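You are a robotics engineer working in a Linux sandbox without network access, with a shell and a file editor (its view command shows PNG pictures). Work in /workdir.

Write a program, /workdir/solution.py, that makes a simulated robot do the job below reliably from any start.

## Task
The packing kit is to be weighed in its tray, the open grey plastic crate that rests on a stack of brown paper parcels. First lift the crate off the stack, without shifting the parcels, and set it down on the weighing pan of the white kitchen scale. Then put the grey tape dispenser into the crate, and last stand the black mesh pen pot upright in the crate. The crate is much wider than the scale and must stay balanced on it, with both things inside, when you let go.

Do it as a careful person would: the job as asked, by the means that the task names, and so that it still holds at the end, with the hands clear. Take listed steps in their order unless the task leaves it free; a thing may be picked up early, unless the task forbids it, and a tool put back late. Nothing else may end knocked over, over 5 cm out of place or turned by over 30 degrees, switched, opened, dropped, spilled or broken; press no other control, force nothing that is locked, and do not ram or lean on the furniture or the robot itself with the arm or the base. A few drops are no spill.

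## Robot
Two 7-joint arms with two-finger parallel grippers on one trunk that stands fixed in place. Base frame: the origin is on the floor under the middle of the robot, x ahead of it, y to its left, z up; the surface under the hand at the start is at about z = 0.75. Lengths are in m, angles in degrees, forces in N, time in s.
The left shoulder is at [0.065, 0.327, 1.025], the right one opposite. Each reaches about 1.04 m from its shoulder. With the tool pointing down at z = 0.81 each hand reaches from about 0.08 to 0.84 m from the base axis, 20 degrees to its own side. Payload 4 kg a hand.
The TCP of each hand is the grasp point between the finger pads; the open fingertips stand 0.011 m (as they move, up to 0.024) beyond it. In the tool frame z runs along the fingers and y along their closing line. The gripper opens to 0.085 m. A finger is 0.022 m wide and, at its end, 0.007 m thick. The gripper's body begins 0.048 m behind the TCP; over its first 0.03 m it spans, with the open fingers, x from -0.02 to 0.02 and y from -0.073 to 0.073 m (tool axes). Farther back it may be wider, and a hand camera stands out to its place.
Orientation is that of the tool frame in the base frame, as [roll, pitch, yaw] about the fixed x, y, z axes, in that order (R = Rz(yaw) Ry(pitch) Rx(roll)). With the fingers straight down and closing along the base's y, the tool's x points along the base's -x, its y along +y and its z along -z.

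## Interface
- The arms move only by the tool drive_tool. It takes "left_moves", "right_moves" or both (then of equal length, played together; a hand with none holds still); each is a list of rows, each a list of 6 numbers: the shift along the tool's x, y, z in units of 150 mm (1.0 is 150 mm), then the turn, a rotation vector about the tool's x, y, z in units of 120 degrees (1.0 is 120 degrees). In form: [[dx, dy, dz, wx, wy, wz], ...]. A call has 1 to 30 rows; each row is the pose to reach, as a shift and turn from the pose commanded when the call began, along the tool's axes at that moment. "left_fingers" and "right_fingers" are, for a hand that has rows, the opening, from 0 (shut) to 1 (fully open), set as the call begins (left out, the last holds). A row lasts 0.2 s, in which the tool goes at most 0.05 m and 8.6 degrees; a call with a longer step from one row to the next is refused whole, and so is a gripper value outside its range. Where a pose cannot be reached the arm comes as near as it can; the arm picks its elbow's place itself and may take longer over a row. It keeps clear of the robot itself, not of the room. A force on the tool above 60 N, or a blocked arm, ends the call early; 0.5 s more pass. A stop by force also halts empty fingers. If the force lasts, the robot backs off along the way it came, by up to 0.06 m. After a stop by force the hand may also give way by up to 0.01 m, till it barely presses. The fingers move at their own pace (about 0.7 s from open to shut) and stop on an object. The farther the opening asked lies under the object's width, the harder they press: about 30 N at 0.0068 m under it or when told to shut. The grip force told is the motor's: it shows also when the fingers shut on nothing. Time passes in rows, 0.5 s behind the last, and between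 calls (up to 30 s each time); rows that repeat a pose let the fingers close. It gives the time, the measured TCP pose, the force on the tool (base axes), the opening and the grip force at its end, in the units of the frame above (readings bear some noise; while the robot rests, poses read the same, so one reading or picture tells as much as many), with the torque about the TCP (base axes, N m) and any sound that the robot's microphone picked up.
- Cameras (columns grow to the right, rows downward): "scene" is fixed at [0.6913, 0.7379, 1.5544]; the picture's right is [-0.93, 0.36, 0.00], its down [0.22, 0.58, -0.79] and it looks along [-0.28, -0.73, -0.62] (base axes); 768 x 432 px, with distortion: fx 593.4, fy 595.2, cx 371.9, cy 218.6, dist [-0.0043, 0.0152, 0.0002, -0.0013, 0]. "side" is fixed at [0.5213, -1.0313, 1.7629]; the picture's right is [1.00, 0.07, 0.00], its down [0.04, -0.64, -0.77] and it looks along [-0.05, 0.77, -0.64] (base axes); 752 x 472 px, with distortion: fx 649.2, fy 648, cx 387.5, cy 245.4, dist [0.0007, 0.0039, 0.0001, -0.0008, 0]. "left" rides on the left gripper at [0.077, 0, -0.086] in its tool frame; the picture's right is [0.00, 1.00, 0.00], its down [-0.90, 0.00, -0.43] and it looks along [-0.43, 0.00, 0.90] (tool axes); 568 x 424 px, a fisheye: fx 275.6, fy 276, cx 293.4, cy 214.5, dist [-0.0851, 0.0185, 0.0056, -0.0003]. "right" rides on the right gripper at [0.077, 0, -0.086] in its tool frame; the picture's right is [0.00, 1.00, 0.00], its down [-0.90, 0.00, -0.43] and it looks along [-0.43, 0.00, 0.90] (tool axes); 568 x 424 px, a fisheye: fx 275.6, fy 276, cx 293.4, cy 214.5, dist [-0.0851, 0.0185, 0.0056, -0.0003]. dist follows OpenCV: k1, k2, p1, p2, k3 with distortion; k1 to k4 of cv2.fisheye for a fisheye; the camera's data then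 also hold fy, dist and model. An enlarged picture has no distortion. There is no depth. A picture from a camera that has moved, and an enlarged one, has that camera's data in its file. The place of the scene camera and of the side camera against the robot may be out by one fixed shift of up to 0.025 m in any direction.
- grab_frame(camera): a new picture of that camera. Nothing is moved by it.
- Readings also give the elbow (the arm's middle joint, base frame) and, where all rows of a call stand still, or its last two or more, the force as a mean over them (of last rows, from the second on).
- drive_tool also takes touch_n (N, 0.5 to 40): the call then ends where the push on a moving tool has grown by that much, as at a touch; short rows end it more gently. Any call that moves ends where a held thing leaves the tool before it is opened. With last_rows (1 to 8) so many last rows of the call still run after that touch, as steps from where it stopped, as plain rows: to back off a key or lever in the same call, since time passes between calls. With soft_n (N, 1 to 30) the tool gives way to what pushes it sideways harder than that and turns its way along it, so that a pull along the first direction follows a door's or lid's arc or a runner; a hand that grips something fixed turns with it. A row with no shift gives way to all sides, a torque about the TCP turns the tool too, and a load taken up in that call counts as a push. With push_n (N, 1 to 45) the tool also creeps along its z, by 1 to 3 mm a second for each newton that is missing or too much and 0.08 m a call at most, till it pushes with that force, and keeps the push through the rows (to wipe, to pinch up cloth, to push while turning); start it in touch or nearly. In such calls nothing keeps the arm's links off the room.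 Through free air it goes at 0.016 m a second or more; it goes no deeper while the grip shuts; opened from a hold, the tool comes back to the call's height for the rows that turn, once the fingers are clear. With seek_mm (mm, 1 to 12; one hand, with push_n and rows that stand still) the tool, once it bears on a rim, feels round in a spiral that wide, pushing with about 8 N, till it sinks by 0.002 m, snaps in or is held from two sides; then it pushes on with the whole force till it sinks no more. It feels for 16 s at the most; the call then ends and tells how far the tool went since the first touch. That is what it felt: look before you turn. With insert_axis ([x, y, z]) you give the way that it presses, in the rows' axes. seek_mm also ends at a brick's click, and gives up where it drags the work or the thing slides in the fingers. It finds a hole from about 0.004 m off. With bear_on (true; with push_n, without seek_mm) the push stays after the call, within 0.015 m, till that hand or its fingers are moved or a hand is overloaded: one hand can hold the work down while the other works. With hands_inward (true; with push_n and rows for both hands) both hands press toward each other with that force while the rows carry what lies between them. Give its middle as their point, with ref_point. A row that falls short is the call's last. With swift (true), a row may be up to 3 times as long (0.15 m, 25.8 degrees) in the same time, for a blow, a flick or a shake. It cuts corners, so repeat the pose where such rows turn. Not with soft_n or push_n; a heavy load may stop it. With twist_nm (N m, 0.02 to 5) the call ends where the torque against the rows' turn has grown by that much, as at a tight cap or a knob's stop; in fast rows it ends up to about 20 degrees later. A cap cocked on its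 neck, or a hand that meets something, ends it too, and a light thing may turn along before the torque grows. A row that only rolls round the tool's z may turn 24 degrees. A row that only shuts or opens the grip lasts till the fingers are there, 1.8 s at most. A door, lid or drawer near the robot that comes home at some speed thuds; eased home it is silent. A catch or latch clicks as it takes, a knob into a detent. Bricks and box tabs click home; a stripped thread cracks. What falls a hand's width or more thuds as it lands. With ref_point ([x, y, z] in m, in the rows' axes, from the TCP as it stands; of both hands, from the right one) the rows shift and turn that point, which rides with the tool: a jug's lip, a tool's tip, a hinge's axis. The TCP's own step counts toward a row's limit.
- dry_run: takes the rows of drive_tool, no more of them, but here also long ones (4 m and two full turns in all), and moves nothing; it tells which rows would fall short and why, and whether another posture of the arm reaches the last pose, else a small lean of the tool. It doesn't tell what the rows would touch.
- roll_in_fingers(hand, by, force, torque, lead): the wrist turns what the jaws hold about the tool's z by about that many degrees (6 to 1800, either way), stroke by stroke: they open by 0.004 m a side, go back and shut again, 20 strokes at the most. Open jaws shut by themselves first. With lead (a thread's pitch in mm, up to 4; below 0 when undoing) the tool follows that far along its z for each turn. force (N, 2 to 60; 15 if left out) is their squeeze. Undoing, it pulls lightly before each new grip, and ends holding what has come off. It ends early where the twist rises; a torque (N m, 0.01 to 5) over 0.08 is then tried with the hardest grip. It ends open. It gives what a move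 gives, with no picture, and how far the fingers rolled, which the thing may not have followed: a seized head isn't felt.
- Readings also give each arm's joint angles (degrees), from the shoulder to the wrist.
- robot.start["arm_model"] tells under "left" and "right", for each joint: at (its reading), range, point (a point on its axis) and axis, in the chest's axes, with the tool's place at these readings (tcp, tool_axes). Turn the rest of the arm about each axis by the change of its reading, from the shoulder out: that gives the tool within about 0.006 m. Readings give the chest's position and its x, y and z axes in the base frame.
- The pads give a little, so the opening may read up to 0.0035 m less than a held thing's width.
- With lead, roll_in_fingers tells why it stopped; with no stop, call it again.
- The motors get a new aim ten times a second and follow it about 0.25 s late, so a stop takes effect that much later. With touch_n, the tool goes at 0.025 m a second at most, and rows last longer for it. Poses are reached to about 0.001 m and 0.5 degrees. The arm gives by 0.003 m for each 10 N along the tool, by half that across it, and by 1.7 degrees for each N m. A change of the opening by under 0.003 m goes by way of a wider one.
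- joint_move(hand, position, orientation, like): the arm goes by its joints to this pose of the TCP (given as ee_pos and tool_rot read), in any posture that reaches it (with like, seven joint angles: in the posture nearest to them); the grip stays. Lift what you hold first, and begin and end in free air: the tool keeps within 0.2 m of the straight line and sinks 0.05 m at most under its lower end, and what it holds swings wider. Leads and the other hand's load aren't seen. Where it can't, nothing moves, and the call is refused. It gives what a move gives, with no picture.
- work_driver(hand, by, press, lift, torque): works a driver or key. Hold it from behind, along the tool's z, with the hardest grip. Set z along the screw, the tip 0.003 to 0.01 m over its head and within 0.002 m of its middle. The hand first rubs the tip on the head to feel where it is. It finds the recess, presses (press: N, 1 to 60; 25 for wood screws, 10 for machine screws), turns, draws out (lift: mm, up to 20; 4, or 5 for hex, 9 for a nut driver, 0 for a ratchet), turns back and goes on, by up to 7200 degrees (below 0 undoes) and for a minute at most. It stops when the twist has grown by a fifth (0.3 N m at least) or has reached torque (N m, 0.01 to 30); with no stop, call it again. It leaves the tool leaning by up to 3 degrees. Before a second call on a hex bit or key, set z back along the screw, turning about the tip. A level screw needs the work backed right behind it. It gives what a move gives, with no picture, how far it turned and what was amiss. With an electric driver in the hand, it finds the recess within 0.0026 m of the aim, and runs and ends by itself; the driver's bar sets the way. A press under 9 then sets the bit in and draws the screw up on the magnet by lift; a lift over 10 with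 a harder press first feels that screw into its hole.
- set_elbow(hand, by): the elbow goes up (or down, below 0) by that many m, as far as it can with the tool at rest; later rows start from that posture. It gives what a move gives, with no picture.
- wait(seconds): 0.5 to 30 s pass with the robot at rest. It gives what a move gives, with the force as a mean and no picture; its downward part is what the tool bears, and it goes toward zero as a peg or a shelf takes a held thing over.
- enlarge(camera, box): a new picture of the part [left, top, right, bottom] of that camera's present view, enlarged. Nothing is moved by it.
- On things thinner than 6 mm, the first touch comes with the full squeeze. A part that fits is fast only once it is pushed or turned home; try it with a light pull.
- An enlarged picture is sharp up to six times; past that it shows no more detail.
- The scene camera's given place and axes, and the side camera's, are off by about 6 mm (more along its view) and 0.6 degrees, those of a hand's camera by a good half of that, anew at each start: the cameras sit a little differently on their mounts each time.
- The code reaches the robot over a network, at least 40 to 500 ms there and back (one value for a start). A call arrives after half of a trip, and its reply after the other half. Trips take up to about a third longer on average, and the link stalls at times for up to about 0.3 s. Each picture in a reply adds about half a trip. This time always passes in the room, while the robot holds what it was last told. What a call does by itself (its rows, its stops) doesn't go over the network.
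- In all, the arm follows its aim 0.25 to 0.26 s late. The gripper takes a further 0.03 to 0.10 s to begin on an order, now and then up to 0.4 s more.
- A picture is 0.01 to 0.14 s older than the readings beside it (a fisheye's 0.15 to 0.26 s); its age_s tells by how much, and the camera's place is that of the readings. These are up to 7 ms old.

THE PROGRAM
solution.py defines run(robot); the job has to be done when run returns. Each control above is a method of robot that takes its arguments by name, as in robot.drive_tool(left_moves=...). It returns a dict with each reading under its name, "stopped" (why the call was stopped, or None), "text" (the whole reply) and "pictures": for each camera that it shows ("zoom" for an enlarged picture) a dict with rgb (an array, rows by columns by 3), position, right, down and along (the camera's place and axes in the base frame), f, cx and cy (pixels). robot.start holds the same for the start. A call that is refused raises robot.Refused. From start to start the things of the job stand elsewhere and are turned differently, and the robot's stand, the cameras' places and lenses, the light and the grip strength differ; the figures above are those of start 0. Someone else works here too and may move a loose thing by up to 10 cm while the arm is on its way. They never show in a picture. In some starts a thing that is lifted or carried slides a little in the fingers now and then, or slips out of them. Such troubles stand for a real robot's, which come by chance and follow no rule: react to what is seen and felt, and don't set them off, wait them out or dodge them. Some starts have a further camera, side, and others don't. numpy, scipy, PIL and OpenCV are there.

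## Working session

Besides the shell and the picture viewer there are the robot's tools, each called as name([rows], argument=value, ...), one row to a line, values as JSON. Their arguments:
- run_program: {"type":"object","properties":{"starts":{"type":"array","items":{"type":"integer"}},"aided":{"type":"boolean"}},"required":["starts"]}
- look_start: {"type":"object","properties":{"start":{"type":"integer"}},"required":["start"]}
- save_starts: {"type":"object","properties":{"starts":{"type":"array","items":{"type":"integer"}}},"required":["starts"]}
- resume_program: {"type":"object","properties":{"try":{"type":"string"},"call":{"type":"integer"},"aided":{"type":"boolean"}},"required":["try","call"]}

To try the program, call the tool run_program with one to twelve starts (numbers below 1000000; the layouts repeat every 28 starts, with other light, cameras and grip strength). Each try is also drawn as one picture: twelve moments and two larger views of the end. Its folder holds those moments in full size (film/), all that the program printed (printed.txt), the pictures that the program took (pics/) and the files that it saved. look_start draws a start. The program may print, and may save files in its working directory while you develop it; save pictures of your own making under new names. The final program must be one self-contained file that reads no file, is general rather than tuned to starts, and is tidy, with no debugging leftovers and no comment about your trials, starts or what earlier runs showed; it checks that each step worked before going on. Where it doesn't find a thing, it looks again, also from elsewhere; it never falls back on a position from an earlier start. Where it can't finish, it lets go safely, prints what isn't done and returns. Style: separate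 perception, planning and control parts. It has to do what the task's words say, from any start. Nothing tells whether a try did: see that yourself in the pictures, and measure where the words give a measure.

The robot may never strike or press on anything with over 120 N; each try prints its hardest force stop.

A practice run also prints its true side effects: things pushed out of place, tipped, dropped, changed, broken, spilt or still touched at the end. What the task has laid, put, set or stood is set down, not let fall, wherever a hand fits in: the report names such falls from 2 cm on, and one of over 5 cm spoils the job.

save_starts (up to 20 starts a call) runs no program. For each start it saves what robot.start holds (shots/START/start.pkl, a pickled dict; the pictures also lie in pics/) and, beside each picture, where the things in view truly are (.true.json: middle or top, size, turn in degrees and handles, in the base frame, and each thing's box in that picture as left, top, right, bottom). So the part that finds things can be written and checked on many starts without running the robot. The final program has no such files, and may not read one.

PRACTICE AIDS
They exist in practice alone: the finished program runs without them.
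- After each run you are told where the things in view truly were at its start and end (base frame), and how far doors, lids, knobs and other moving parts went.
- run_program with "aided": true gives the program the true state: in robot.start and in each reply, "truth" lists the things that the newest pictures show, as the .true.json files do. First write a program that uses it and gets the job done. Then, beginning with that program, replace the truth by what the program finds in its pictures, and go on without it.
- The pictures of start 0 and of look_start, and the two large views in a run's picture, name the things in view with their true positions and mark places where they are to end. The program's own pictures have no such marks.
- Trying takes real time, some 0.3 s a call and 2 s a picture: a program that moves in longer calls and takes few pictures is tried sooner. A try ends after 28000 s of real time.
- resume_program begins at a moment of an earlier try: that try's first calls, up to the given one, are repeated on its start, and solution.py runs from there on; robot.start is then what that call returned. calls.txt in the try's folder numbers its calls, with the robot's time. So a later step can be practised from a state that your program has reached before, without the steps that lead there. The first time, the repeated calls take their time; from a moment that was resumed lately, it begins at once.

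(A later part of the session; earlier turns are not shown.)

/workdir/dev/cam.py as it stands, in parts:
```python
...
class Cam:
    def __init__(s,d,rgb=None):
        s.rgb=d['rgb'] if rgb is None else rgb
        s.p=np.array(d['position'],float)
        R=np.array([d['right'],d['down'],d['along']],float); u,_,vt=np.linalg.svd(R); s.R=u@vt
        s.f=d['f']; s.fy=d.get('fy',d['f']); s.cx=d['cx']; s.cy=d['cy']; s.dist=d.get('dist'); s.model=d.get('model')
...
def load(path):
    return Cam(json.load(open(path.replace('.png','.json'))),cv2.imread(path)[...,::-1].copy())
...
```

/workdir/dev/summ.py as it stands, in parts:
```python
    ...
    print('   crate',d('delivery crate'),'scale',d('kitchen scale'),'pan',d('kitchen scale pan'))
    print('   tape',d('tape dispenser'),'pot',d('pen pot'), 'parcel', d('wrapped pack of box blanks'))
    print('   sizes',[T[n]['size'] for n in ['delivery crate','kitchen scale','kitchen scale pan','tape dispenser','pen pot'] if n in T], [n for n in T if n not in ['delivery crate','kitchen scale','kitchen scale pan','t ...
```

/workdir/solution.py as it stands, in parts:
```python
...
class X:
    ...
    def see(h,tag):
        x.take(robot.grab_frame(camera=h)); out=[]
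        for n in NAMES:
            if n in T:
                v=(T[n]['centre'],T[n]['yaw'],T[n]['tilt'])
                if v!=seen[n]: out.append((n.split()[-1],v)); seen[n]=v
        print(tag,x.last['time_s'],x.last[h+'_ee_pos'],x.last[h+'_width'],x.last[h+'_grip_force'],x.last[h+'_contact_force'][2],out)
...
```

View /workdir/dev/s1.png

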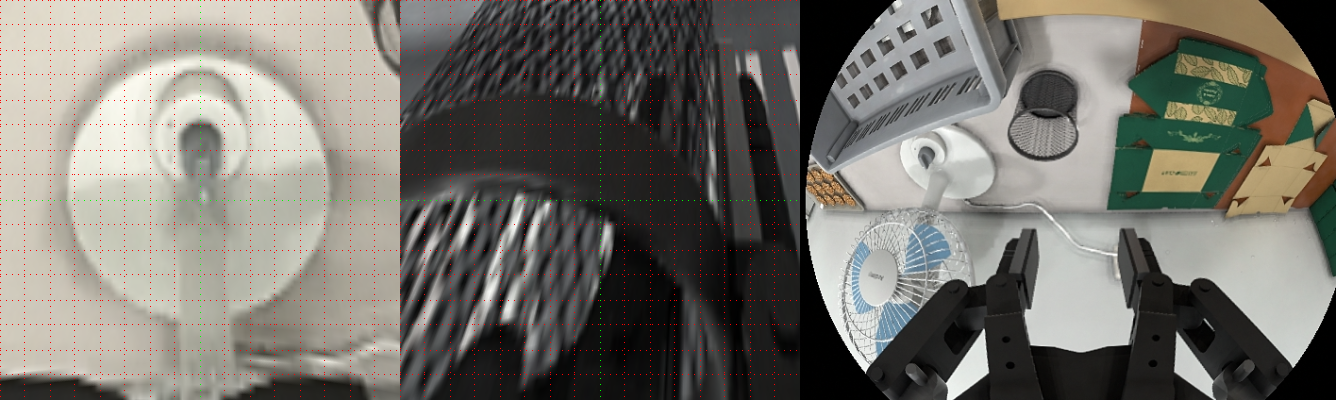

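```bash
cd /workdir; cat > dev/p1_common.py <<'E'
"""Weigh the packing kit: crate onto the scale, then dispenser and pen pot into the crate.

Parts: dimensions and geometry, perception, planning, control, and the job itself.
A pose is a 4 x 4 matrix in the base frame. A thing's own frame has its origin in the
middle of its underside, z up.
"""
from dataclasses import dataclass

import cv2
import numpy as np
from scipy.spatial.transform import Rotation

# ======================================================================================
# Dimensions (m) and geometry
# ======================================================================================

HANDS = ("left", "right")
TABLE_Z = 0.75
FULL_OPENING = 0.085

CRATE_SIZE = np.array([0.30, 0.36, 0.12])    # the handles are in the walls at +y and -y
CRATE_WALL = 0.010
CRATE_FLOOR = 0.012
STACK_SIZE = np.array([0.28, 0.40, 0.11])
SCALE_SIZE = np.array([0.22, 0.17, 0.018])   # the display and the button are at -x
PAN_MIDDLE = np.array([0.018, 0.0, 0.018])
PAN_SIZE = np.array([0.14, 0.146])
BUTTON_MIDDLE = np.array([-0.086, -0.055, 0.021])
BUTTON_RADIUS = 0.009
DISPENSER_SIZE = np.array([0.15, 0.058, 0.072])   # the roll is at +x
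POT_RADIUS = 0.04
POT_HEIGHT = 0.098
FAN_FOOT_RADIUS = 0.105

X, Y, Z = np.eye(3)


def pose(position=(0.0, 0.0, 0.0), rotation=None):
    result = np.eye(4)
    result[:3, 3] = position
    if rotation is not None:
        result[:3, :3] = rotation
    return result


def turn(axis, degrees):
    """The pose that turns about an axis through the origin."""
    return pose(rotation=Rotation.from_rotvec(np.radians(degrees) * np.asarray(axis)).as_matrix())


def level_pose(x, y, z, yaw=0.0):
    return pose((x, y, z)) @ turn(Z, yaw)


def shifted(frame, offset):
    return pose(offset) @ frame


def nudged(frame, change):
    """The frame shifted and turned about its own origin by a 6-vector in base axes (m, rad)."""
    return pose(frame[:3, 3] + change[:3], Rotation.from_rotvec(change[3:]).as_matrix() @ frame[:3, :3])


def place(frame, points):
    """Points given in a frame (or in each of a stack of frames), in the base frame."""
    turned = np.asarray(points, float) @ np.swapaxes(frame[..., :3, :3], -1, -2)
    return turned + (frame[:3, 3] if frame.ndim == 2 else frame[..., None, :3, 3])


def local(frame, points):
    return (np.asarray(points, float) - frame[:3, 3]) @ frame[:3, :3]


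def yaw_of(frame):
    return np.degrees(np.arctan2(frame[1, 0], frame[0, 0]))


def tilt_of(frame):
    return np.degrees(np.arccos(np.clip(frame[2, 2], -1.0, 1.0)))


def distance(a, b):
    return float(np.linalg.norm(a[:3, 3] - b[:3, 3]))


def angle_between(a, b):
    return float(np.degrees(Rotation.from_matrix(a[:3, :3].T @ b[:3, :3]).magnitude()))


def wrap(degrees):
    return (degrees + 180.0) % 360.0 - 180.0


def unit(vectors):
    vectors = np.asarray(vectors, float)
    return vectors / (np.linalg.norm(vectors, axis=-1, keepdims=True) + 1e-12)


@dataclass
class Solid:
    """A box, or a cylinder along its own z, given by its middle's pose and its half sizes."""
    frame: np.ndarray
    half: np.ndarray
    round: bool = False

    def gap(self, points):
        """The signed distance of points from the surface."""
        inner = np.abs(local(self.frame, points))
        if self.round:
            beyond = np.stack([np.hypot(inner[..., 0], inner[..., 1]) - self.half[0],
                               inner[..., 2] - self.half[2]], axis=-1)
        else:
            beyond = inner - self.half
        return np.linalg.norm(np.maximum(beyond, 0.0), axis=-1) + np.minimum(beyond.max(axis=-1), 0.0)

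    def hides(self, points, eye):
        """Whether the bounding box lies between the eye and each point."""
        start = local(self.frame, eye)
        ray = local(self.frame, points) - start
        ray = np.where(np.abs(ray) < 1e-9, 1e-9, ray)
        first, second = (-self.half - start) / ray, (self.half - start) / ray
        enter, leave = np.minimum(first, second).max(axis=-1), np.maximum(first, second).min(axis=-1)
        return (enter < leave) & (leave > 0.0) & (enter < 1.0 - 0.004 / np.linalg.norm(ray, axis=-1))


def block(frame, size, offset=(0.0, 0.0, 0.0), round=False):
    """A solid whose underside's middle lies at an offset in the frame."""
    half = np.asarray(size, float) / 2
    return Solid(frame @ pose(np.asarray(offset) + half[2] * Z), half, round)


def solids_of(kind, frame):
    """The room that a thing takes up."""
    if kind == "crate":
        depth, length, height = CRATE_SIZE
        return ([block(frame, (depth, length, CRATE_FLOOR))]
                + [block(frame, (CRATE_WALL, length, height), side * (depth - CRATE_WALL) / 2 * X) for side in (-1, 1)]
                + [block(frame, (depth, CRATE_WALL, height), side * (length - CRATE_WALL) / 2 * Y) for side in (-1, 1)])
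    if kind == "pot":
        return [block(frame, (2 * POT_RADIUS, 2 * POT_RADIUS, POT_HEIGHT), round=True)]
    if kind == "fan":
        head = frame @ pose((0.0, 0.0, 0.265)) @ turn(Y, 90)
        return [block(frame, (2 * FAN_FOOT_RADIUS, 2 * FAN_FOOT_RADIUS, 0.02), round=True),
                block(frame, (0.16, 0.07, 0.06)),
                block(frame, (0.07, 0.07, 0.25), round=True),
                block(head, (0.27, 0.27, 0.10), -0.08 * Z, round=True),
                block(head, (0.12, 0.12, 0.12), round=True)]
    return [block(frame, {"stack": STACK_SIZE, "scale": SCALE_SIZE, "dispenser": DISPENSER_SIZE}[kind])]


def hand_balls(opening):
    """Balls (x, y, z, radius) in the tool frame that cover a hand, its camera and its wrist."""
    tip = 0.024 - 0.013 * (opening / FULL_OPENING) ** 2
    balls = [(0.080, 0.0, -0.095, 0.026), (0.050, 0.0, -0.125, 0.025), (0.060, 0.0, -0.185, 0.035),
             (-0.045, 0.0, -0.140, 0.025), (0.0, 0.0, -0.080, 0.030)]
    balls += [(0.0, 0.0, z, 0.047) for z in (-0.12, -0.17, -0.22, -0.27, -0.32)]
    for side in (-1, 1):
        pad = side * (opening / 2 + 0.004)
        balls += [(x, pad, tip - back, 0.004) for x in (-0.007, 0.007) for back in (0.004, 0.019, 0.034)]
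        balls += [(0.0, pad + side * 0.008, tip - 0.040, 0.012),
                  (0.0, side * (0.020 + 0.38 * opening), tip - 0.062, 0.019),
                  (0.0, side * (0.042 + 0.12 * opening), -0.075, 0.021)]
    return np.array(balls)


E
cat > dev/p2_vision.py <<'E'
# ======================================================================================
# Perception: pictures, shape models, search and fit
# ======================================================================================

# Which colour channel grows toward the inner side of an edge (log brightness, yellowness).
BRIGHTER, DARKER, YELLOWER, EITHER = (1.0, 0.0), (-1.0, 0.0), (0.0, 2.0), (0.0, 0.0)
NO_FACE = np.zeros(3)


class View:
    """One picture with its camera's model."""

    def __init__(self, name, picture, tool=None, opening=None):
        self.name, self.picture, self.tool = name, picture, tool
        axes = Rotation.from_matrix(np.array([picture["right"], picture["down"], picture["along"]]).T)
        self.stated = pose(picture["position"], axes.as_matrix())
        self.frame = self.stated
        self.height, self.width = picture["rgb"].shape[:2]
        self.usable = self._usable_pixels(opening)
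        logs = np.log(picture["rgb"].astype(np.float32) + 15.0)
        colours = np.dstack([logs.mean(axis=2), logs[..., :2].mean(axis=2) - logs[..., 2]])
        self.sharp = cv2.GaussianBlur(colours, (0, 0), 0.7)
        self.soft = cv2.GaussianBlur(colours, (0, 0), 1.1)

    def _usable_pixels(self, opening):
        """All but the black corners of a fisheye and the hand's own parts."""
        mask = np.ones((self.height, self.width), np.uint8)
        if self.tool is None:
            return mask
        dark = (cv2.blur(self.picture["rgb"].max(axis=2), (5, 5)) < 8).astype(np.uint8)
        labels = cv2.connectedComponents(dark)[1]
        corners = [label for label in labels[[0, 0, -1, -1], [0, -1, 0, -1]] if label]
        mask[cv2.dilate(np.isin(labels, corners).astype(np.uint8), np.ones((11, 11))) > 0] = 0
        balls = hand_balls(opening)
        corners = np.array([(x, y, z) for x in (-1, 1) for y in (-1, 1) for z in (-1, 1)]) * 0.8
        for side in (-1, 1):
            chain = balls[side * balls[:, 1] > 0]
            for group in (chain[:7], chain[6:8], chain[7:]):
                points = (group[:, None, :3] + group[:, None, 3:] * corners).reshape(-1, 3)
                outline = cv2.convexHull(self.project(place(self.tool, points)).astype(np.int32))
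                cv2.fillConvexPoly(mask, outline, 0)
        palm = self.project(place(self.tool, [(0.0, 0.0, -0.045)]))[0]
        mask[int(palm[1]):] = 0
        return mask

    @property
    def eye(self):
        return self.frame[:3, 3]

    def project(self, points, frame=None):
        """Pixel coordinates of points; far outside the picture for those that the lens can't see."""
        picture = self.picture
        inner = local(self.frame if frame is None else frame, points)
        x, y, z = inner[..., 0], inner[..., 1], inner[..., 2]
        if picture.get("model") == "fisheye":
            radius = np.hypot(x, y) + 1e-9
            angle = np.minimum(np.arctan2(radius, z), 1.6)
            gain = angle * np.polyval([*picture["dist"][::-1], 1.0], angle ** 2) / radius
            x, y = x * gain, y * gain
        else:
            x, y = np.clip(x / np.maximum(z, 1e-3), -2, 2), np.clip(y / np.maximum(z, 1e-3), -2, 2)
            k1, k2, p1, p2, k3 = picture.get("dist", np.zeros(5))
            square = x * x + y * y
            gain = np.polyval([k3, k2, k1, 1.0], np.minimum(square, 1.0))
            x, y = (x * gain + 2 * p1 * x * y + p2 * (square + 2 * x * x),
                    y * gain + 2 * p2 * x * y + p1 * (square + 2 * y * y))
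        return np.stack([picture["f"] * x + picture["cx"], picture.get("fy", picture["f"]) * y + picture["cy"]], -1)

    def shows(self, pixels):
        columns, rows = np.moveaxis(np.round(pixels).astype(int), -1, 0)
        inside = (columns > 1) & (columns < self.width - 2) & (rows > 1) & (rows < self.height - 2)
        return inside & (self.usable[rows * inside, columns * inside] > 0)

    @staticmethod
    def read(image, pixels):
        return cv2.remap(image, pixels.astype(np.float32), None, cv2.INTER_LINEAR, borderMode=cv2.BORDER_REPLICATE)

    def from_above(self, xs, ys, z):
        """The picture laid on the level plane at height z (rows along x), and where it is known."""
        grid = np.dstack(np.broadcast_arrays(xs[:, None], ys[None, :], z))
        pixels = self.project(grid)
        return self.read(self.soft, pixels), self.shows(pixels)


class Shape:
    """Short pieces of a thing's edges in its own frame.

    Each has a direction, the way to the edge's inner side, the colour step expected there, and
    may be an edge only while one face looks toward the camera and another one looks away.
    The telling pieces are those by which the thing is searched for.
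    """

    def __init__(self, period, yaw_step, reach, bar):
        self.period, self.yaw_step = period, yaw_step    # degrees after which it repeats; search step
        self.reach, self.bar = reach, bar                # m to probe beside an edge; score that counts as found
        self.pieces = []

    def line(self, start, end, inward, colour, spacing, facing=NO_FACE, averted=NO_FACE, telling=True):
        start, end = np.asarray(start, float), np.asarray(end, float)
        count = max(1, round(np.linalg.norm(end - start) / spacing))
        for share in (np.arange(count) + 0.5) / count:
            self.pieces.append(np.concatenate([start + share * (end - start), unit(end - start), inward,
                                               facing, averted, colour, [telling]]))

    def loop(self, corners, colour, spacing, **faces):
        """The closed level outline through the corners, which run counter-clockwise."""
        for start, end in zip(corners, np.roll(corners, -1, axis=0)):
            self.line(start, end, unit(np.cross(Z, end - start)), colour, spacing, **faces)

    def circle(self, middle, radius, colour, count, **faces):
        angles = np.arange(count) * 2 * np.pi / count
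        rim = radius / np.cos(np.pi / count) * np.stack([np.cos(angles), np.sin(angles), 0 * angles], axis=1)
        self.loop(np.asarray(middle) + rim, colour, np.inf, **faces)

    def finish(self):
        table = np.array(self.pieces)
        self.points, self.along, self.inward, self.facing, self.averted = np.split(table[:, :15], 5, axis=1)
        self.colour, self.telling = table[:, 15:17], table[:, 17] > 0
        return self


def rounded_rectangle(size, radius, z):
    corners = []
    for quarter, (sx, sy) in enumerate([(1, 1), (-1, 1), (-1, -1), (1, -1)]):
        for angle in np.radians(90 * quarter + np.array([0, 30, 60, 90])):
            corners.append((sx * (size[0] / 2 - radius) + radius * np.cos(angle),
                            sy * (size[1] / 2 - radius) + radius * np.sin(angle), z))
    return np.array(corners)


def crate_shape():
    shape = Shape(period=180, yaw_step=4, reach=0.006, bar=0.5)
    for row in range(-2, 3):
        for column in range(-3, 4):
            middle = np.array([0.048 * row, 0.043 * column, CRATE_FLOOR])
            for side in (X, Y, -X, -Y):
                edge, across = middle + 0.013 * side, 0.008 * np.cross(Z, side)
                shape.line(edge - across, edge + across, -side, EITHER, 0.016, facing=Z, averted=-side,
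                           telling=(row + column) % 2 == 0)
                shape.line(edge - across - 0.006 * Z, edge + across - 0.006 * Z, -side, EITHER, 0.016, facing=-side,
                           telling=False)
    for side, across in ((X, Y), (-X, Y), (Y, X), (-Y, X)):
        edge = side * CRATE_SIZE / 2 + (CRATE_SIZE[2] - 0.002) * Z
        half = across * (CRATE_SIZE / 2 - 0.02)
        shape.line(edge - half, edge + half, -side, EITHER, 0.012, averted=side)
    return shape.finish()


def stack_shape():
    shape = Shape(period=180, yaw_step=4, reach=0.006, bar=0.4)
    for side, across in ((X, Y), (-X, Y), (Y, X), (-Y, X)):
        edge, half, up = side * STACK_SIZE / 2, across * (STACK_SIZE / 2 - 0.01), STACK_SIZE[2] * Z
        shape.line(edge - half, edge + half, unit(Z - side), YELLOWER, 0.01, facing=side)
        shape.line(edge - half + up, edge + half + up, -side, YELLOWER, 0.01, averted=side)
        for end in (-1, 1):
            corner = edge + end * across * STACK_SIZE / 2
            shape.line(corner, corner + up, -end * across, YELLOWER, 0.008, facing=side, averted=end * across,
                       telling=False)
    return shape.finish()


def scale_shape():
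    shape = Shape(period=360, yaw_step=4, reach=0.005, bar=0.6)
    shape.loop(rounded_rectangle(SCALE_SIZE, 0.02, SCALE_SIZE[2] - 0.001), BRIGHTER, 0.012)
    shape.circle(BUTTON_MIDDLE - 0.001 * Z, BUTTON_RADIUS, DARKER, 12)
    return shape.finish()


def dispenser_shape():
    shape = Shape(period=360, yaw_step=8, reach=0.004, bar=0.55)
    cutter, crest = np.array([-0.066, 0.0, 0.056]), np.array([0.020, 0.0, 0.0715])
    roll = [(0.026 + 0.031 * np.cos(a), 0.0, 0.041 + 0.031 * np.sin(a)) for a in np.radians([100, 80, 60, 40])]
    profile = [(-0.072, 0.0, 0.053), (-0.060, 0.0, 0.054), (-0.045, 0.0, 0.034), (-0.030, 0.0, 0.032),
               (0.0, 0.0, 0.038), (0.030, 0.0, 0.050), (0.050, 0.0, 0.043), (0.068, 0.0, 0.030)]
    for side in (Y, -Y):
        band, wall = 0.0095 * side, (DISPENSER_SIZE[1] / 2 - 0.0005) * side
        shape.line(cutter + band, 0.3 * cutter + 0.7 * crest + band, -side, YELLOWER, 0.006)
        shape.line(0.3 * cutter + 0.7 * crest + band, crest + band, -side, YELLOWER, 0.006, averted=side - 0.1 * Z)
        for start, end in zip(roll, roll[1:]):
            shape.line(start + band, end + band, -side, YELLOWER, 0.006, averted=side - 0.1 * Z)
        for start, end in zip(profile, profile[1:]):
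            shape.line(start + wall, end + wall, -side, EITHER, 0.009, averted=side, telling=False)
        shape.line(wall + (-0.07, 0, 0.003), wall + (0.07, 0, 0.003), unit(Z - side), BRIGHTER, 0.01, facing=side,
                   telling=False)
        hub = np.array([0.026, 0.0, 0.050]) + 0.0175 * side
        for end in (X, -X):
            shape.line(hub + 0.0145 * end - 0.004 * Y, hub + 0.0145 * end + 0.004 * Y, -end, DARKER, 0.004,
                       averted=-side - 0.3 * Z, telling=False)
    shape.line(cutter - 0.008 * Y, cutter + 0.008 * Y, X, YELLOWER, 0.003)
    shape.line(roll[-1] + (0.004, -0.008, -0.007), roll[-1] + (0.004, 0.008, -0.007), -X, YELLOWER, 0.004)
    for end, top in ((-X, 0.053), (X, 0.022)):
        edge = end * (DISPENSER_SIZE[0] / 2 - 0.001)
        shape.line(edge + (0, -0.025, top), edge + (0, 0.025, top), -end, EITHER, 0.007, averted=end, telling=False)
        shape.line(edge + (0, -0.025, 0.003), edge + (0, 0.025, 0.003), unit(Z - end), BRIGHTER, 0.007, facing=end,
                   telling=False)
    return shape.finish()


def pot_shape():
    shape = Shape(period=0, yaw_step=8, reach=0.003, bar=0.6)
    shape.circle((0.0, 0.0, POT_HEIGHT - 0.004), POT_RADIUS + 0.0005, DARKER, 32)
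    shape.circle((0.0, 0.0, POT_HEIGHT - 0.004), POT_RADIUS - 0.0035, BRIGHTER, 24)
    shape.circle((0.0, 0.0, 0.003), POT_RADIUS, DARKER, 28)
    return shape.finish()


def fan_shape():
    shape = Shape(period=360, yaw_step=12, reach=0.005, bar=0.45)
    shape.circle((0.0, 0.0, 0.008), FAN_FOOT_RADIUS - 0.002, BRIGHTER, 48)
    shape.circle((-0.06, 0.0, 0.04), 0.015, DARKER, 8)
    return shape.finish()


SHAPES = {"crate": crate_shape(), "stack": stack_shape(), "scale": scale_shape(),
          "dispenser": dispenser_shape(), "pot": pot_shape(), "fan": fan_shape()}


def candidates(view, shape, attitudes, middle, radius, count):
    """Likely poses within a radius of a point: each attitude is slid over the picture seen from above.

    An attitude is a pose above the base frame's origin, so it fixes height and orientation.
    """
    step = shape.reach * 0.75
    cells, margin = int(radius / step), int((np.linalg.norm(shape.points, axis=1).max() + 0.02) / step)
    ticks = np.arange(-cells - margin, cells + margin + 1) * step
    size = 2 * cells + 1
    layers = {}

    def probe(point):
        level = round(point[2] / 0.005)
        if level not in layers:
            colours, known = view.from_above(middle[0] + ticks, middle[1] + ticks, level * 0.005)
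            layers[level] = np.where(known, np.moveaxis(colours, 2, 0), np.float32(np.nan))
        row, column = margin + np.round(point[:2] / step).astype(int)
        return layers[level][:, row:row + size, column:column + size]

    best, choice = np.full((size, size), -np.inf, np.float32), np.zeros((size, size), int)
    telling = shape.telling
    for index, attitude in enumerate(attitudes):
        inner = place(attitude, (shape.points + shape.reach * shape.inward)[telling])
        outer = place(attitude, (shape.points - shape.reach * shape.inward)[telling])
        total = np.zeros((size, size), np.float32)
        for a, b, colour in zip(inner, outer, shape.colour[telling]):
            if colour.any():
                channel = int(colour[1] != 0)
                vote = np.clip((probe(a)[channel] - probe(b)[channel]) * np.float32(colour[channel] / 0.2), -1, 1)
            else:
                vote = np.minimum(np.abs(probe(a) - probe(b)).sum(axis=0) / 0.2, 1.5) - 0.5
            total += cv2.patchNaNs(vote, 0)
        choice[total > best] = index
        best = np.maximum(best, total)
    peaks = np.argwhere(best >= cv2.dilate(best, np.ones((7, 7), np.uint8)))
    peaks = peaks[np.argsort(-best[tuple(peaks.T)])[:count]]
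    return [shifted(attitudes[choice[row, column]], (middle[0] + (row - cells) * step,
                                                     middle[1] + (column - cells) * step, 0.0))
            for row, column in peaks if best[row, column] > 0.15 * telling.sum()]


@dataclass
class Matches:
    """Edge pieces of a shape and the places in one picture where they were seen."""
    view: View
    points: np.ndarray
    pixels: np.ndarray
    normals: np.ndarray
    weights: np.ndarray

    def errors(self, frame, camera=None):
        return np.sum((self.view.project(place(frame, self.points), camera) - self.pixels) * self.normals, axis=1)


def match_edges(view, shape, frame, reach, screens):
    """Looks across each visible edge piece, up to reach pixels either way, for its colour step."""
    points, axes = place(frame, shape.points), frame[:3, :3].T
    pixels, to_eye = view.project(points), view.eye - points
    visible = (view.shows(pixels) & (np.sum(shape.facing @ axes * to_eye, axis=1) >= 0)
               & (np.sum(shape.averted @ axes * to_eye, axis=1) <= 0))
    for screen in screens:
        visible &= ~screen.hides(points, view.eye)
    if visible.sum() < 12:
        return None
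    points, pixels, colour = points[visible], pixels[visible], shape.colour[visible]
    tangents = unit(view.project(points + 0.001 * shape.along[visible] @ axes) - pixels)
    normals = np.stack([-tangents[:, 1], tangents[:, 0]], axis=1)
    inward = view.project(points + 0.001 * shape.inward[visible] @ axes) - pixels
    normals *= np.where(np.sum(normals * inward, axis=1) < 0, -1, 1)[:, None]
    offsets = np.arange(-round(2 * reach) - 4, round(2 * reach) + 5) / 2
    across = pixels[:, None] + offsets[:, None] * normals[:, None]
    profile = np.mean([view.read(view.sharp, across + aside * tangents[:, None]) for aside in (-1.5, 0, 1.5)], axis=0)
    steps, offsets = profile[:, 6:] - profile[:, :-6], offsets[3:-3]
    strength = np.where(colour.any(axis=1)[:, None], np.sum(steps * colour[:, None], axis=2),
                        np.linalg.norm(steps * (1.0, 1.5), axis=2))
    left, middle, right = strength[:, :-2], strength[:, 1:-1], strength[:, 2:]
    offsets = offsets[1:-1]
    merit = np.where((middle >= left) & (middle > right), np.maximum(middle, 0), 0)
    pick = np.arange(len(points)), np.argmax(np.sqrt(merit) * np.exp(-0.5 * (offsets / reach) ** 2), axis=1)
    curvature = np.maximum(2 * middle[pick] - left[pick] - right[pick], 1e-6)
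    found = offsets[pick[1]] + np.clip(0.25 * (right[pick] - left[pick]) / curvature, -0.25, 0.25)
    weights = np.clip((merit[pick] - 0.03) / 0.09, 0.0, 1.0)
    return Matches(view, shape.points[visible], pixels + found[:, None] * normals, normals, weights)


def solve(errors_of, weights, spread, softness):
    """Robust least squares for a change whose parts are expected to lie within the given spread."""
    free = np.flatnonzero(spread)
    basis = np.diag(spread)[free]
    change = np.zeros(len(free))
    errors = errors_of(change @ basis)
    slopes = np.stack([(errors_of(0.01 * row) - errors) / 0.01 for row in basis], axis=1)
    for scale in (3.0, 2.0, 1.4, 1.0, 1.0):
        trust = weights / (1.0 + ((errors + slopes @ change) / (scale * softness)) ** 2)
        change = np.linalg.solve(slopes.T @ (trust[:, None] * slopes) + np.eye(len(free)), -slopes.T @ (trust * errors))
    return change @ basis


@dataclass
class Sighting:
    frame: np.ndarray
    score: float      # the share of the visible edge pieces that the picture bears out
    seen: float       # the share of all edge pieces that are borne out
    matches: list


# How far a fit may shift (m) and turn (rad) a thing: standing on a known surface, or anywhere.
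RESTING = np.array([0.01, 0.01, 0.0, 0.0, 0.0, 0.1])
ANYHOW = np.array([0.01, 0.01, 0.005, 0.05, 0.05, 0.1])


def fit(views, kind, frame, freedom=RESTING, screens=(), slack=0.008):
    """Draws a shape from a pose that is right to within slack onto the edges in the pictures."""
    shape = SHAPES[kind]
    for share in (1.0, 1.0, 0.6, 0.35, 0.2, 0.0):
        own_walls = solids_of(kind, frame)[1:] if kind == "crate" else []
        scales = [view.picture["f"] / np.linalg.norm(view.eye - frame[:3, 3]) for view in views]
        matches = [match_edges(view, shape, frame, max(share * slack * scale, 0.0015 * scale, 2.0),
                               [*screens, *own_walls]) for view, scale in zip(views, scales)]
        matches = [m for m in matches if m is not None]
        if not matches:
            return Sighting(frame, 0.0, 0.0, [])
        weights = np.concatenate([m.weights for m in matches])
        softness = max(0.3 * share * slack * np.mean(scales), 0.0008 * np.mean(scales), 1.0)
        frame = nudged(frame, solve(lambda change: np.concatenate([m.errors(nudged(frame, change)) for m in matches]),
                                    weights, freedom, softness))
    errors = np.concatenate([m.errors(frame) for m in matches])
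    borne_out = weights * np.exp(-0.5 * (errors / (1.3 * softness)) ** 2)
    return Sighting(frame, borne_out.mean(), borne_out.sum() / len(shape.points) / len(matches), matches)


def upright_attitudes(kind, z, yaws=None):
    shape = SHAPES[kind]
    if yaws is None:
        yaws = np.arange(-shape.period / 2, shape.period / 2, shape.yaw_step) if shape.period else [0.0]
    return [level_pose(0.0, 0.0, z, yaw) for yaw in yaws]


E
cat > dev/t_start.py <<'E'
import sys,pickle,json,glob,time
exec(open('/workdir/dev/p1_common.py').read()+open('/workdir/dev/p2_vision.py').read())
NAME={'crate':'delivery crate','scale':'kitchen scale','dispenser':'tape dispenser','pot':'pen pot','stack':'wrapped pack of box blanks','fan':'desk fan'}
def truth(i):
    T={}
    for j in (i%28,i%28+28):
      for f in glob.glob(f'/workdir/shots/{j}/pics/*.true.json'):
        for t in json.load(open(f))['things']: T.setdefault(t['name'],t)
    pan=T['kitchen scale pan']['top']; c=T['delivery crate']['centre']
    return {'crate':level_pose(c[0],c[1],0.86),'stack':level_pose(c[0],c[1],0.75),'scale':level_pose(pan[0]-0.018,pan[1],0.75),
      'dispenser':level_pose(*T['tape dispenser']['centre'][:2],0.75,T['tape dispenser']['yaw']),'pot':level_pose(*T['pen pot']['centre'][:2],0.75),'fan':level_pose(pan[0]+0.367,pan[1]+0.01,0.75)}
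def tool_of(s,h): return pose(s[h+'_ee_pos'],Rotation.from_euler('xyz',s[h+'_tool_rot'],degrees=True).as_matrix())
def start_view(s,c): return View(c,s['pictures'][c],*( (tool_of(s,c),s[c+'_width']) if c in HANDS else ()))
def draw(view,sights,k=2):
    im=cv2.resize(view.picture['rgb'][...,::-1].copy(),None,fx=k,fy=k,interpolation=cv2.INTER_CUBIC)
    m=cv2.resize(view.usable,None,fx=k,fy=k,interpolation=cv2.INTER_NEAREST); im[m==0,2]=np.minimum(255,im[m==0,2].astype(int)+70)
    for s in sights:
        for m in s.matches:
            if m.view is not view: continue
            e=m.errors(s.frame); px=view.project(place(s.frame,m.points))
            for p,w,er in zip(px,m.weights,e):
                cv2.circle(im,tuple(np.round((p+0.5)*k-0.5).astype(int)),1,(0,255,0) if w>0.5 and abs(er)<1.3 else (255,0,255),-1)
    return im
if __name__=='__main__':
  for i in map(int,sys.argv[2:]):
    s=pickle.load(open(f'/workdir/shots/{i}/start.pkl','rb')); T=truth(i); out=[]; ims=[]
    for c,kinds in (('right',['scale','dispenser','fan','stack']),('left',['crate','pot'])):
        v=start_view(s,c); S=[]
        for k in kinds:
            t=time.time(); z=T[k][2,3]
            scr=solids_of('crate',T['crate']) if k!='crate' else []
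            cs=candidates(v,SHAPES[k],upright_attitudes(k,z),*((T[k][:3,3],0.06) if k=='stack' else ((0.55,0.25 if c=='left' else -0.2),0.45)),4)
            r=sorted([fit([v],k,f,screens=scr) for f in cs],key=lambda r:-r.score*min(r.seen,0.3))
            if r:
                b=r[0]; d=(b.frame-T[k])[:2,3]*1000; o=[x for x in r if distance(x.frame,b.frame)>0.03]
                out.append(f"{k[:4]} {d[0]:.0f},{d[1]:.0f},{wrap(yaw_of(b.frame)-yaw_of(T[k])):.0f} s{b.score:.2f}/{b.seen:.2f}"+(f" ({o[0].score:.2f})" if o else '')+(f" {time.time()-t:.1f}s" if i==0 else '')); S.append(b)
            else: out.append(k+' none')
        ims.append(draw(v,S))
    print(i,' | '.join(out))
    if sys.argv[1]=='d': cv2.imwrite('/workdir/dev/s1.png',np.hstack(ims))
E
python3 dev/t_start.py d 1 0
```

```text
Traceback (most recent call last):
  File "/workdir/dev/t_start.py", line 2, in <module>
    exec(open('/workdir/dev/p1_common.py').read()+open('/workdir/dev/p2_vision.py').read())
    ~~~~^^^^^^^^^^^^^^^^^^^^^^^^^^^^^^^^^^^^^^^^^^^^^^^^^^^^^^^^^^^^^^^^^^^^^^^^^^^^^^^^^^^
  File "<string>", line 380, in <module>
  File "<string>", line 361, in dispenser_shape
  File "<string>", line 281, in finish
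ValueError: setting an array element with a sequence. The requested array has an inhomogeneous shape after 1 dimensions. The detected shape was (147,) + inhomogeneous part.
```

View /workdir/dev/s1.png

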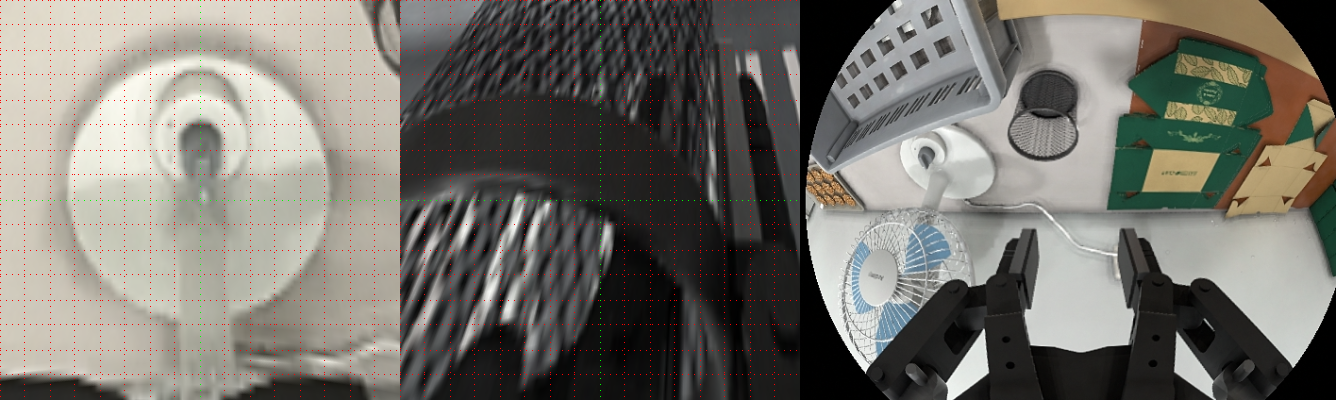

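```bash
cd /workdir; python3 - <<'E'
p='dev/p2_vision.py'; s=open(p).read()
s=s.replace('''    roll = [(0.026 + 0.031 * np.cos(a), 0.0, 0.041 + 0.031 * np.sin(a)) for a in np.radians([100, 80, 60, 40])]''','''    roll = [np.array([0.026 + 0.031 * np.cos(angle), 0.0, 0.041 + 0.031 * np.sin(angle)])
            for angle in np.radians([100, 80, 60, 40])]''')
open(p,'w').write(s)
E
python3 dev/t_start.py d 1 0 && python3 -c "
import cv2; im=cv2.imread('/workdir/dev/s1.png'); cv2.imwrite('/workdir/dev/s1.png',cv2.resize(im,None,fx=0.8,fy=0.8,interpolation=cv2.INTER_AREA))"
```

```text
1 scal -6,-5,0 s0.91/0.91 (0.49) | disp -4,-6,2 s0.77/0.46 (0.50) | fan -4,-5,-0 s0.78/0.78 (0.33) | stac -10,-6,1 s0.85/0.13 (0.10) | crat -5,-3,0 s0.70/0.41 (0.69) | pot -462,118,-0 s0.26/0.26 (0.22)
0 scal -5,-1,-0 s0.88/0.88 (0.49) 1.3s | disp -4,-0,-2 s0.78/0.47 (0.56) 0.7s | fan -3,-2,1 s0.85/0.85 (0.40) 0.4s | stac -16,-64,-89 s0.48/0.13 (0.48) 0.8s | crat -4,-3,-0 s0.63/0.38 (0.55) 8.2s | pot -7,-1,-0 s0.69/0.53 (0.15) 0.2s
```

View /workdir/dev/s1.png

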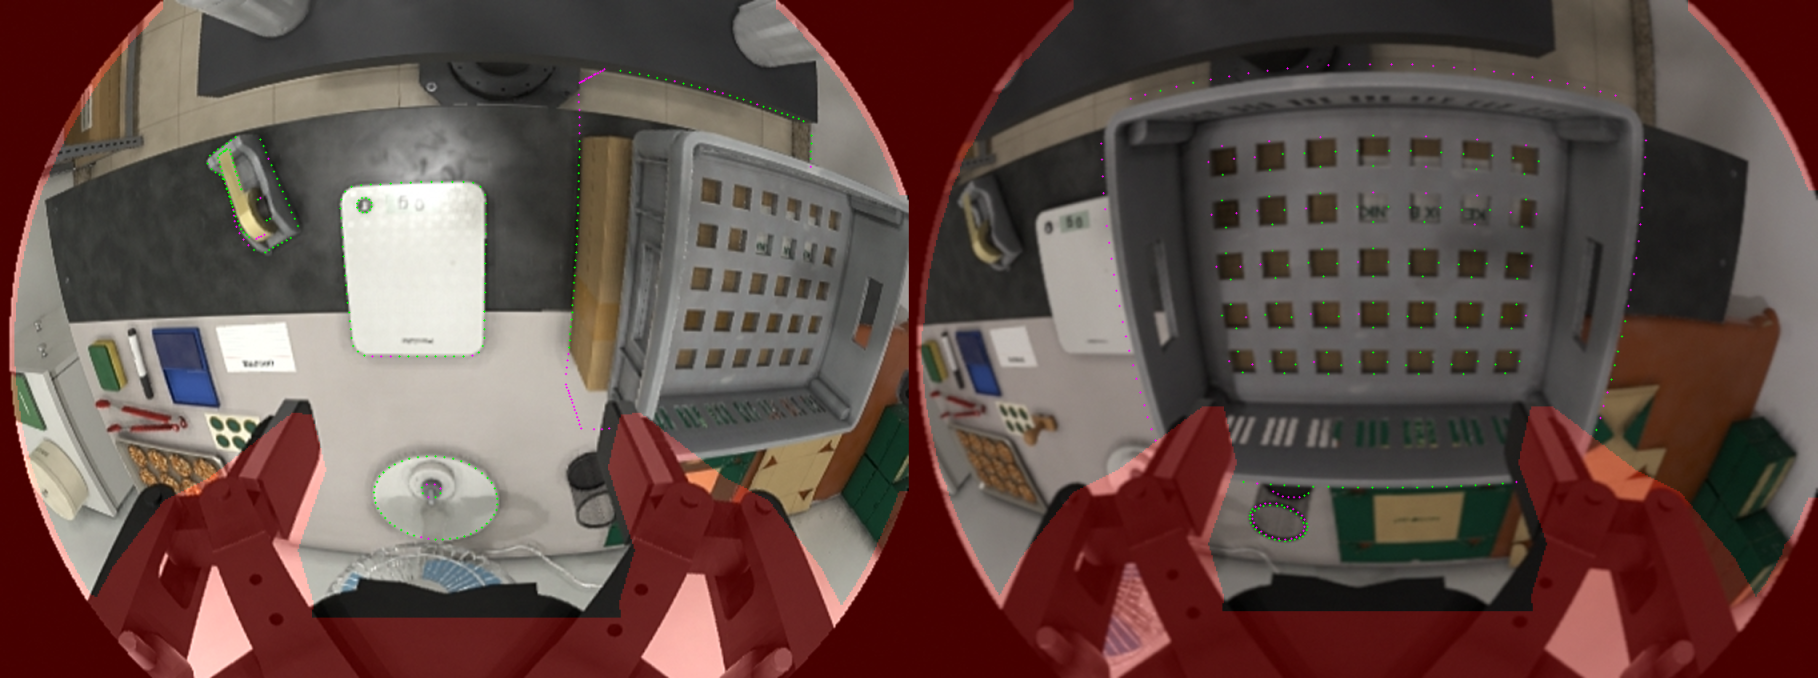

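```bash
cd /workdir; cat > dev/t_dims.py <<'E'
import sys; sys.argv=['x']
exec(open('/workdir/dev/t_start.py').read().split("if __name__")[0])
from scipy.optimize import least_squares
MOUNT=pose((0.077,0,-0.086),Rotation.from_matrix(np.array([[0,1,0],[-0.9026,0,-0.4305],[-0.4305,0,0.9026]]).T).as_matrix())
def load_view(f,opening):
    d=json.load(open(f.replace('.png','.json'))); d['rgb']=cv2.imread(f)[...,::-1].copy()
    v=View('x',d); return View(f.split('_')[-1][:-4],d,v.stated@np.linalg.inv(MOUNT),opening)
if __name__=='__main__':
  data=[]
  for n,i in enumerate([5,8,13,14,19,21]):
    T=truth(i); fs=sorted(glob.glob(f'/workdir/runs/006_start{i}/pics/*_right.png'))[1:5]
    for f,o in zip(fs,[0.085,0.085,0.038,0.038]):
        v=load_view(f,o)
        for k in ('crate','scale'):
            cs=candidates(v,SHAPES[k],upright_attitudes(k,T[k][2,3],[0]),T[k][:3,3],0.016,1)
            if not cs: continue
            s=fit([v],k,cs[0],ANYHOW)
            if s.score>0.45: data.append((n,k,T[k],s.matches[0]))
  print(len(data))
  def res(p):
    out=[p[:36].reshape(6,6).ravel()/np.tile([.004]*3+[.006]*3,6)]
    hz,px,py,hs,bz,rx,ry,rz,sx,sy,sz,bx,by=p[36:]
    for n,k,Tk,m in data:
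        P=m.points.copy()
        if k=='crate':
            h=P[:,2]<0.05; low=P[:,2]<0.009
            r=np.round(P[:,0]/0.048); c=np.round(P[:,1]/0.043); off=P[:,:2]-np.c_[r*0.048,c*0.043]
            Q=np.c_[r*px+off[:,0]*hs/0.013,c*py+off[:,1]*hs/0.013,np.where(low,bz,hz)]
            P=np.where(h[:,None],Q,np.c_[P[:,0]*rx/0.15,P[:,1]*ry/0.18,0*P[:,0]+rz])
        else:
            b=P[:,2]>0.0185
            P=np.where(b[:,None],P+[bx,by,0],np.c_[P[:,0]*sx/0.11,P[:,1]*sy/0.085,0*P[:,0]+sz])
        d=p[6*n:6*n+6]; cam=m.view.stated@pose(d[:3],Rotation.from_rotvec(d[3:]).as_matrix())
        out.append(np.sum((m.view.project(place(Tk,P),cam)-m.pixels)*m.normals,1)*m.weights)
    return np.concatenate(out)
  p0=np.r_[np.zeros(36),0.012,0.048,0.043,0.013,0.006,0.15,0.18,0.118,0.11,0.085,0.017,0,0]
  r=least_squares(res,p0,loss='cauchy',f_scale=0.7,x_scale=0.003)
  print(np.round(r.x[:36].reshape(6,6)*[1000,1000,1000,57.3,57.3,57.3],2)); print(dict(zip('hz px py hs bz rx ry rz sx sy sz bx by'.split(),np.round(r.x[36:],4).tolist())),np.median(np.abs(r.fun)))
E
python3 dev/t_dims.py
```

```text
48
[[-3.42  5.16  1.29 -0.18  0.4   0.02]
 [-3.4   0.89 -1.46  0.45 -0.18  0.21]
 [ 0.45  6.55 -0.72 -0.    0.04  0.34]
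 [ 4.6   6.19  3.3  -0.02  0.21  0.51]
 [-1.48  4.68 -5.98  0.03  0.37  0.31]
 [ 1.23  2.2  -4.59  0.28  0.16  0.32]]
{'hz': 0.0145, 'px': 0.048, 'py': 0.0431, 'hs': 0.0127, 'bz': 0.0133, 'rx': 0.147, 'ry': 0.1811, 'rz': 0.122, 'sx': 0.1095, 'sy': 0.0852, 'sz': 0.0186, 'bx': 0.0016, 'by': -0.0002} 0.25686604181367484
```

```bash
cd /workdir; python3 - <<'E'
p='dev/p2_vision.py'; s=open(p).read()
a=s.index("                shape.line(edge - across, edge + across, -side, EITHER, 0.016, facing=Z"); b=s.index("    for side, across in ((X, Y), (-X, Y), (Y, X), (-Y, X)):\n        edge = side * CRATE_SIZE")
s=s[:a]+"""                shape.line(edge - across, edge + across, -side, EITHER, 0.016, telling=(row + column) % 2 == 0)
"""+s[b:]
open(p,'w').write(s)
E
python3 dev/t_dims.py; python3 - <<'E'
import sys; sys.argv=['x']
exec(open('/workdir/dev/t_dims.py').read().split("\nif __name__")[0])
ims=[]
for i in (8,19):
    T=truth(i); fs=sorted(glob.glob(f'/workdir/runs/006_start{i}/pics/*_right.png'))
    v=load_view(fs[2],0.038); s=fit([v],'crate',T['crate'],ANYHOW); print(s.score,s.seen); ims.append(draw(v,[s],k=1.5))
cv2.imwrite('/workdir/dev/s1.png',np.hstack(ims))
E
```

```text
48
[[-3.27  5.13  1.34 -0.19  0.39  0.01]
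 [-3.39  1.02 -1.43  0.47 -0.17  0.2 ]
 [ 0.76  6.56 -0.67 -0.01  0.01  0.33]
 [ 5.05  6.04  3.45 -0.05  0.15  0.5 ]
 [-1.48  4.83 -5.98  0.04  0.38  0.3 ]
 [ 1.38  2.25 -4.6   0.28  0.15  0.31]]
{'hz': 0.0139, 'px': 0.048, 'py': 0.043, 'hs': 0.0124, 'bz': -0.1965, 'rx': 0.1485, 'ry': 0.1813, 'rz': 0.1171, 'sx': 0.1095, 'sy': 0.0853, 'sz': 0.0186, 'bx': 0.0017, 'by': -0.0002} 0.2690291026759327
0.861790608036959 0.5865969684957452
0.8723121892207664 0.6633970850796584
```

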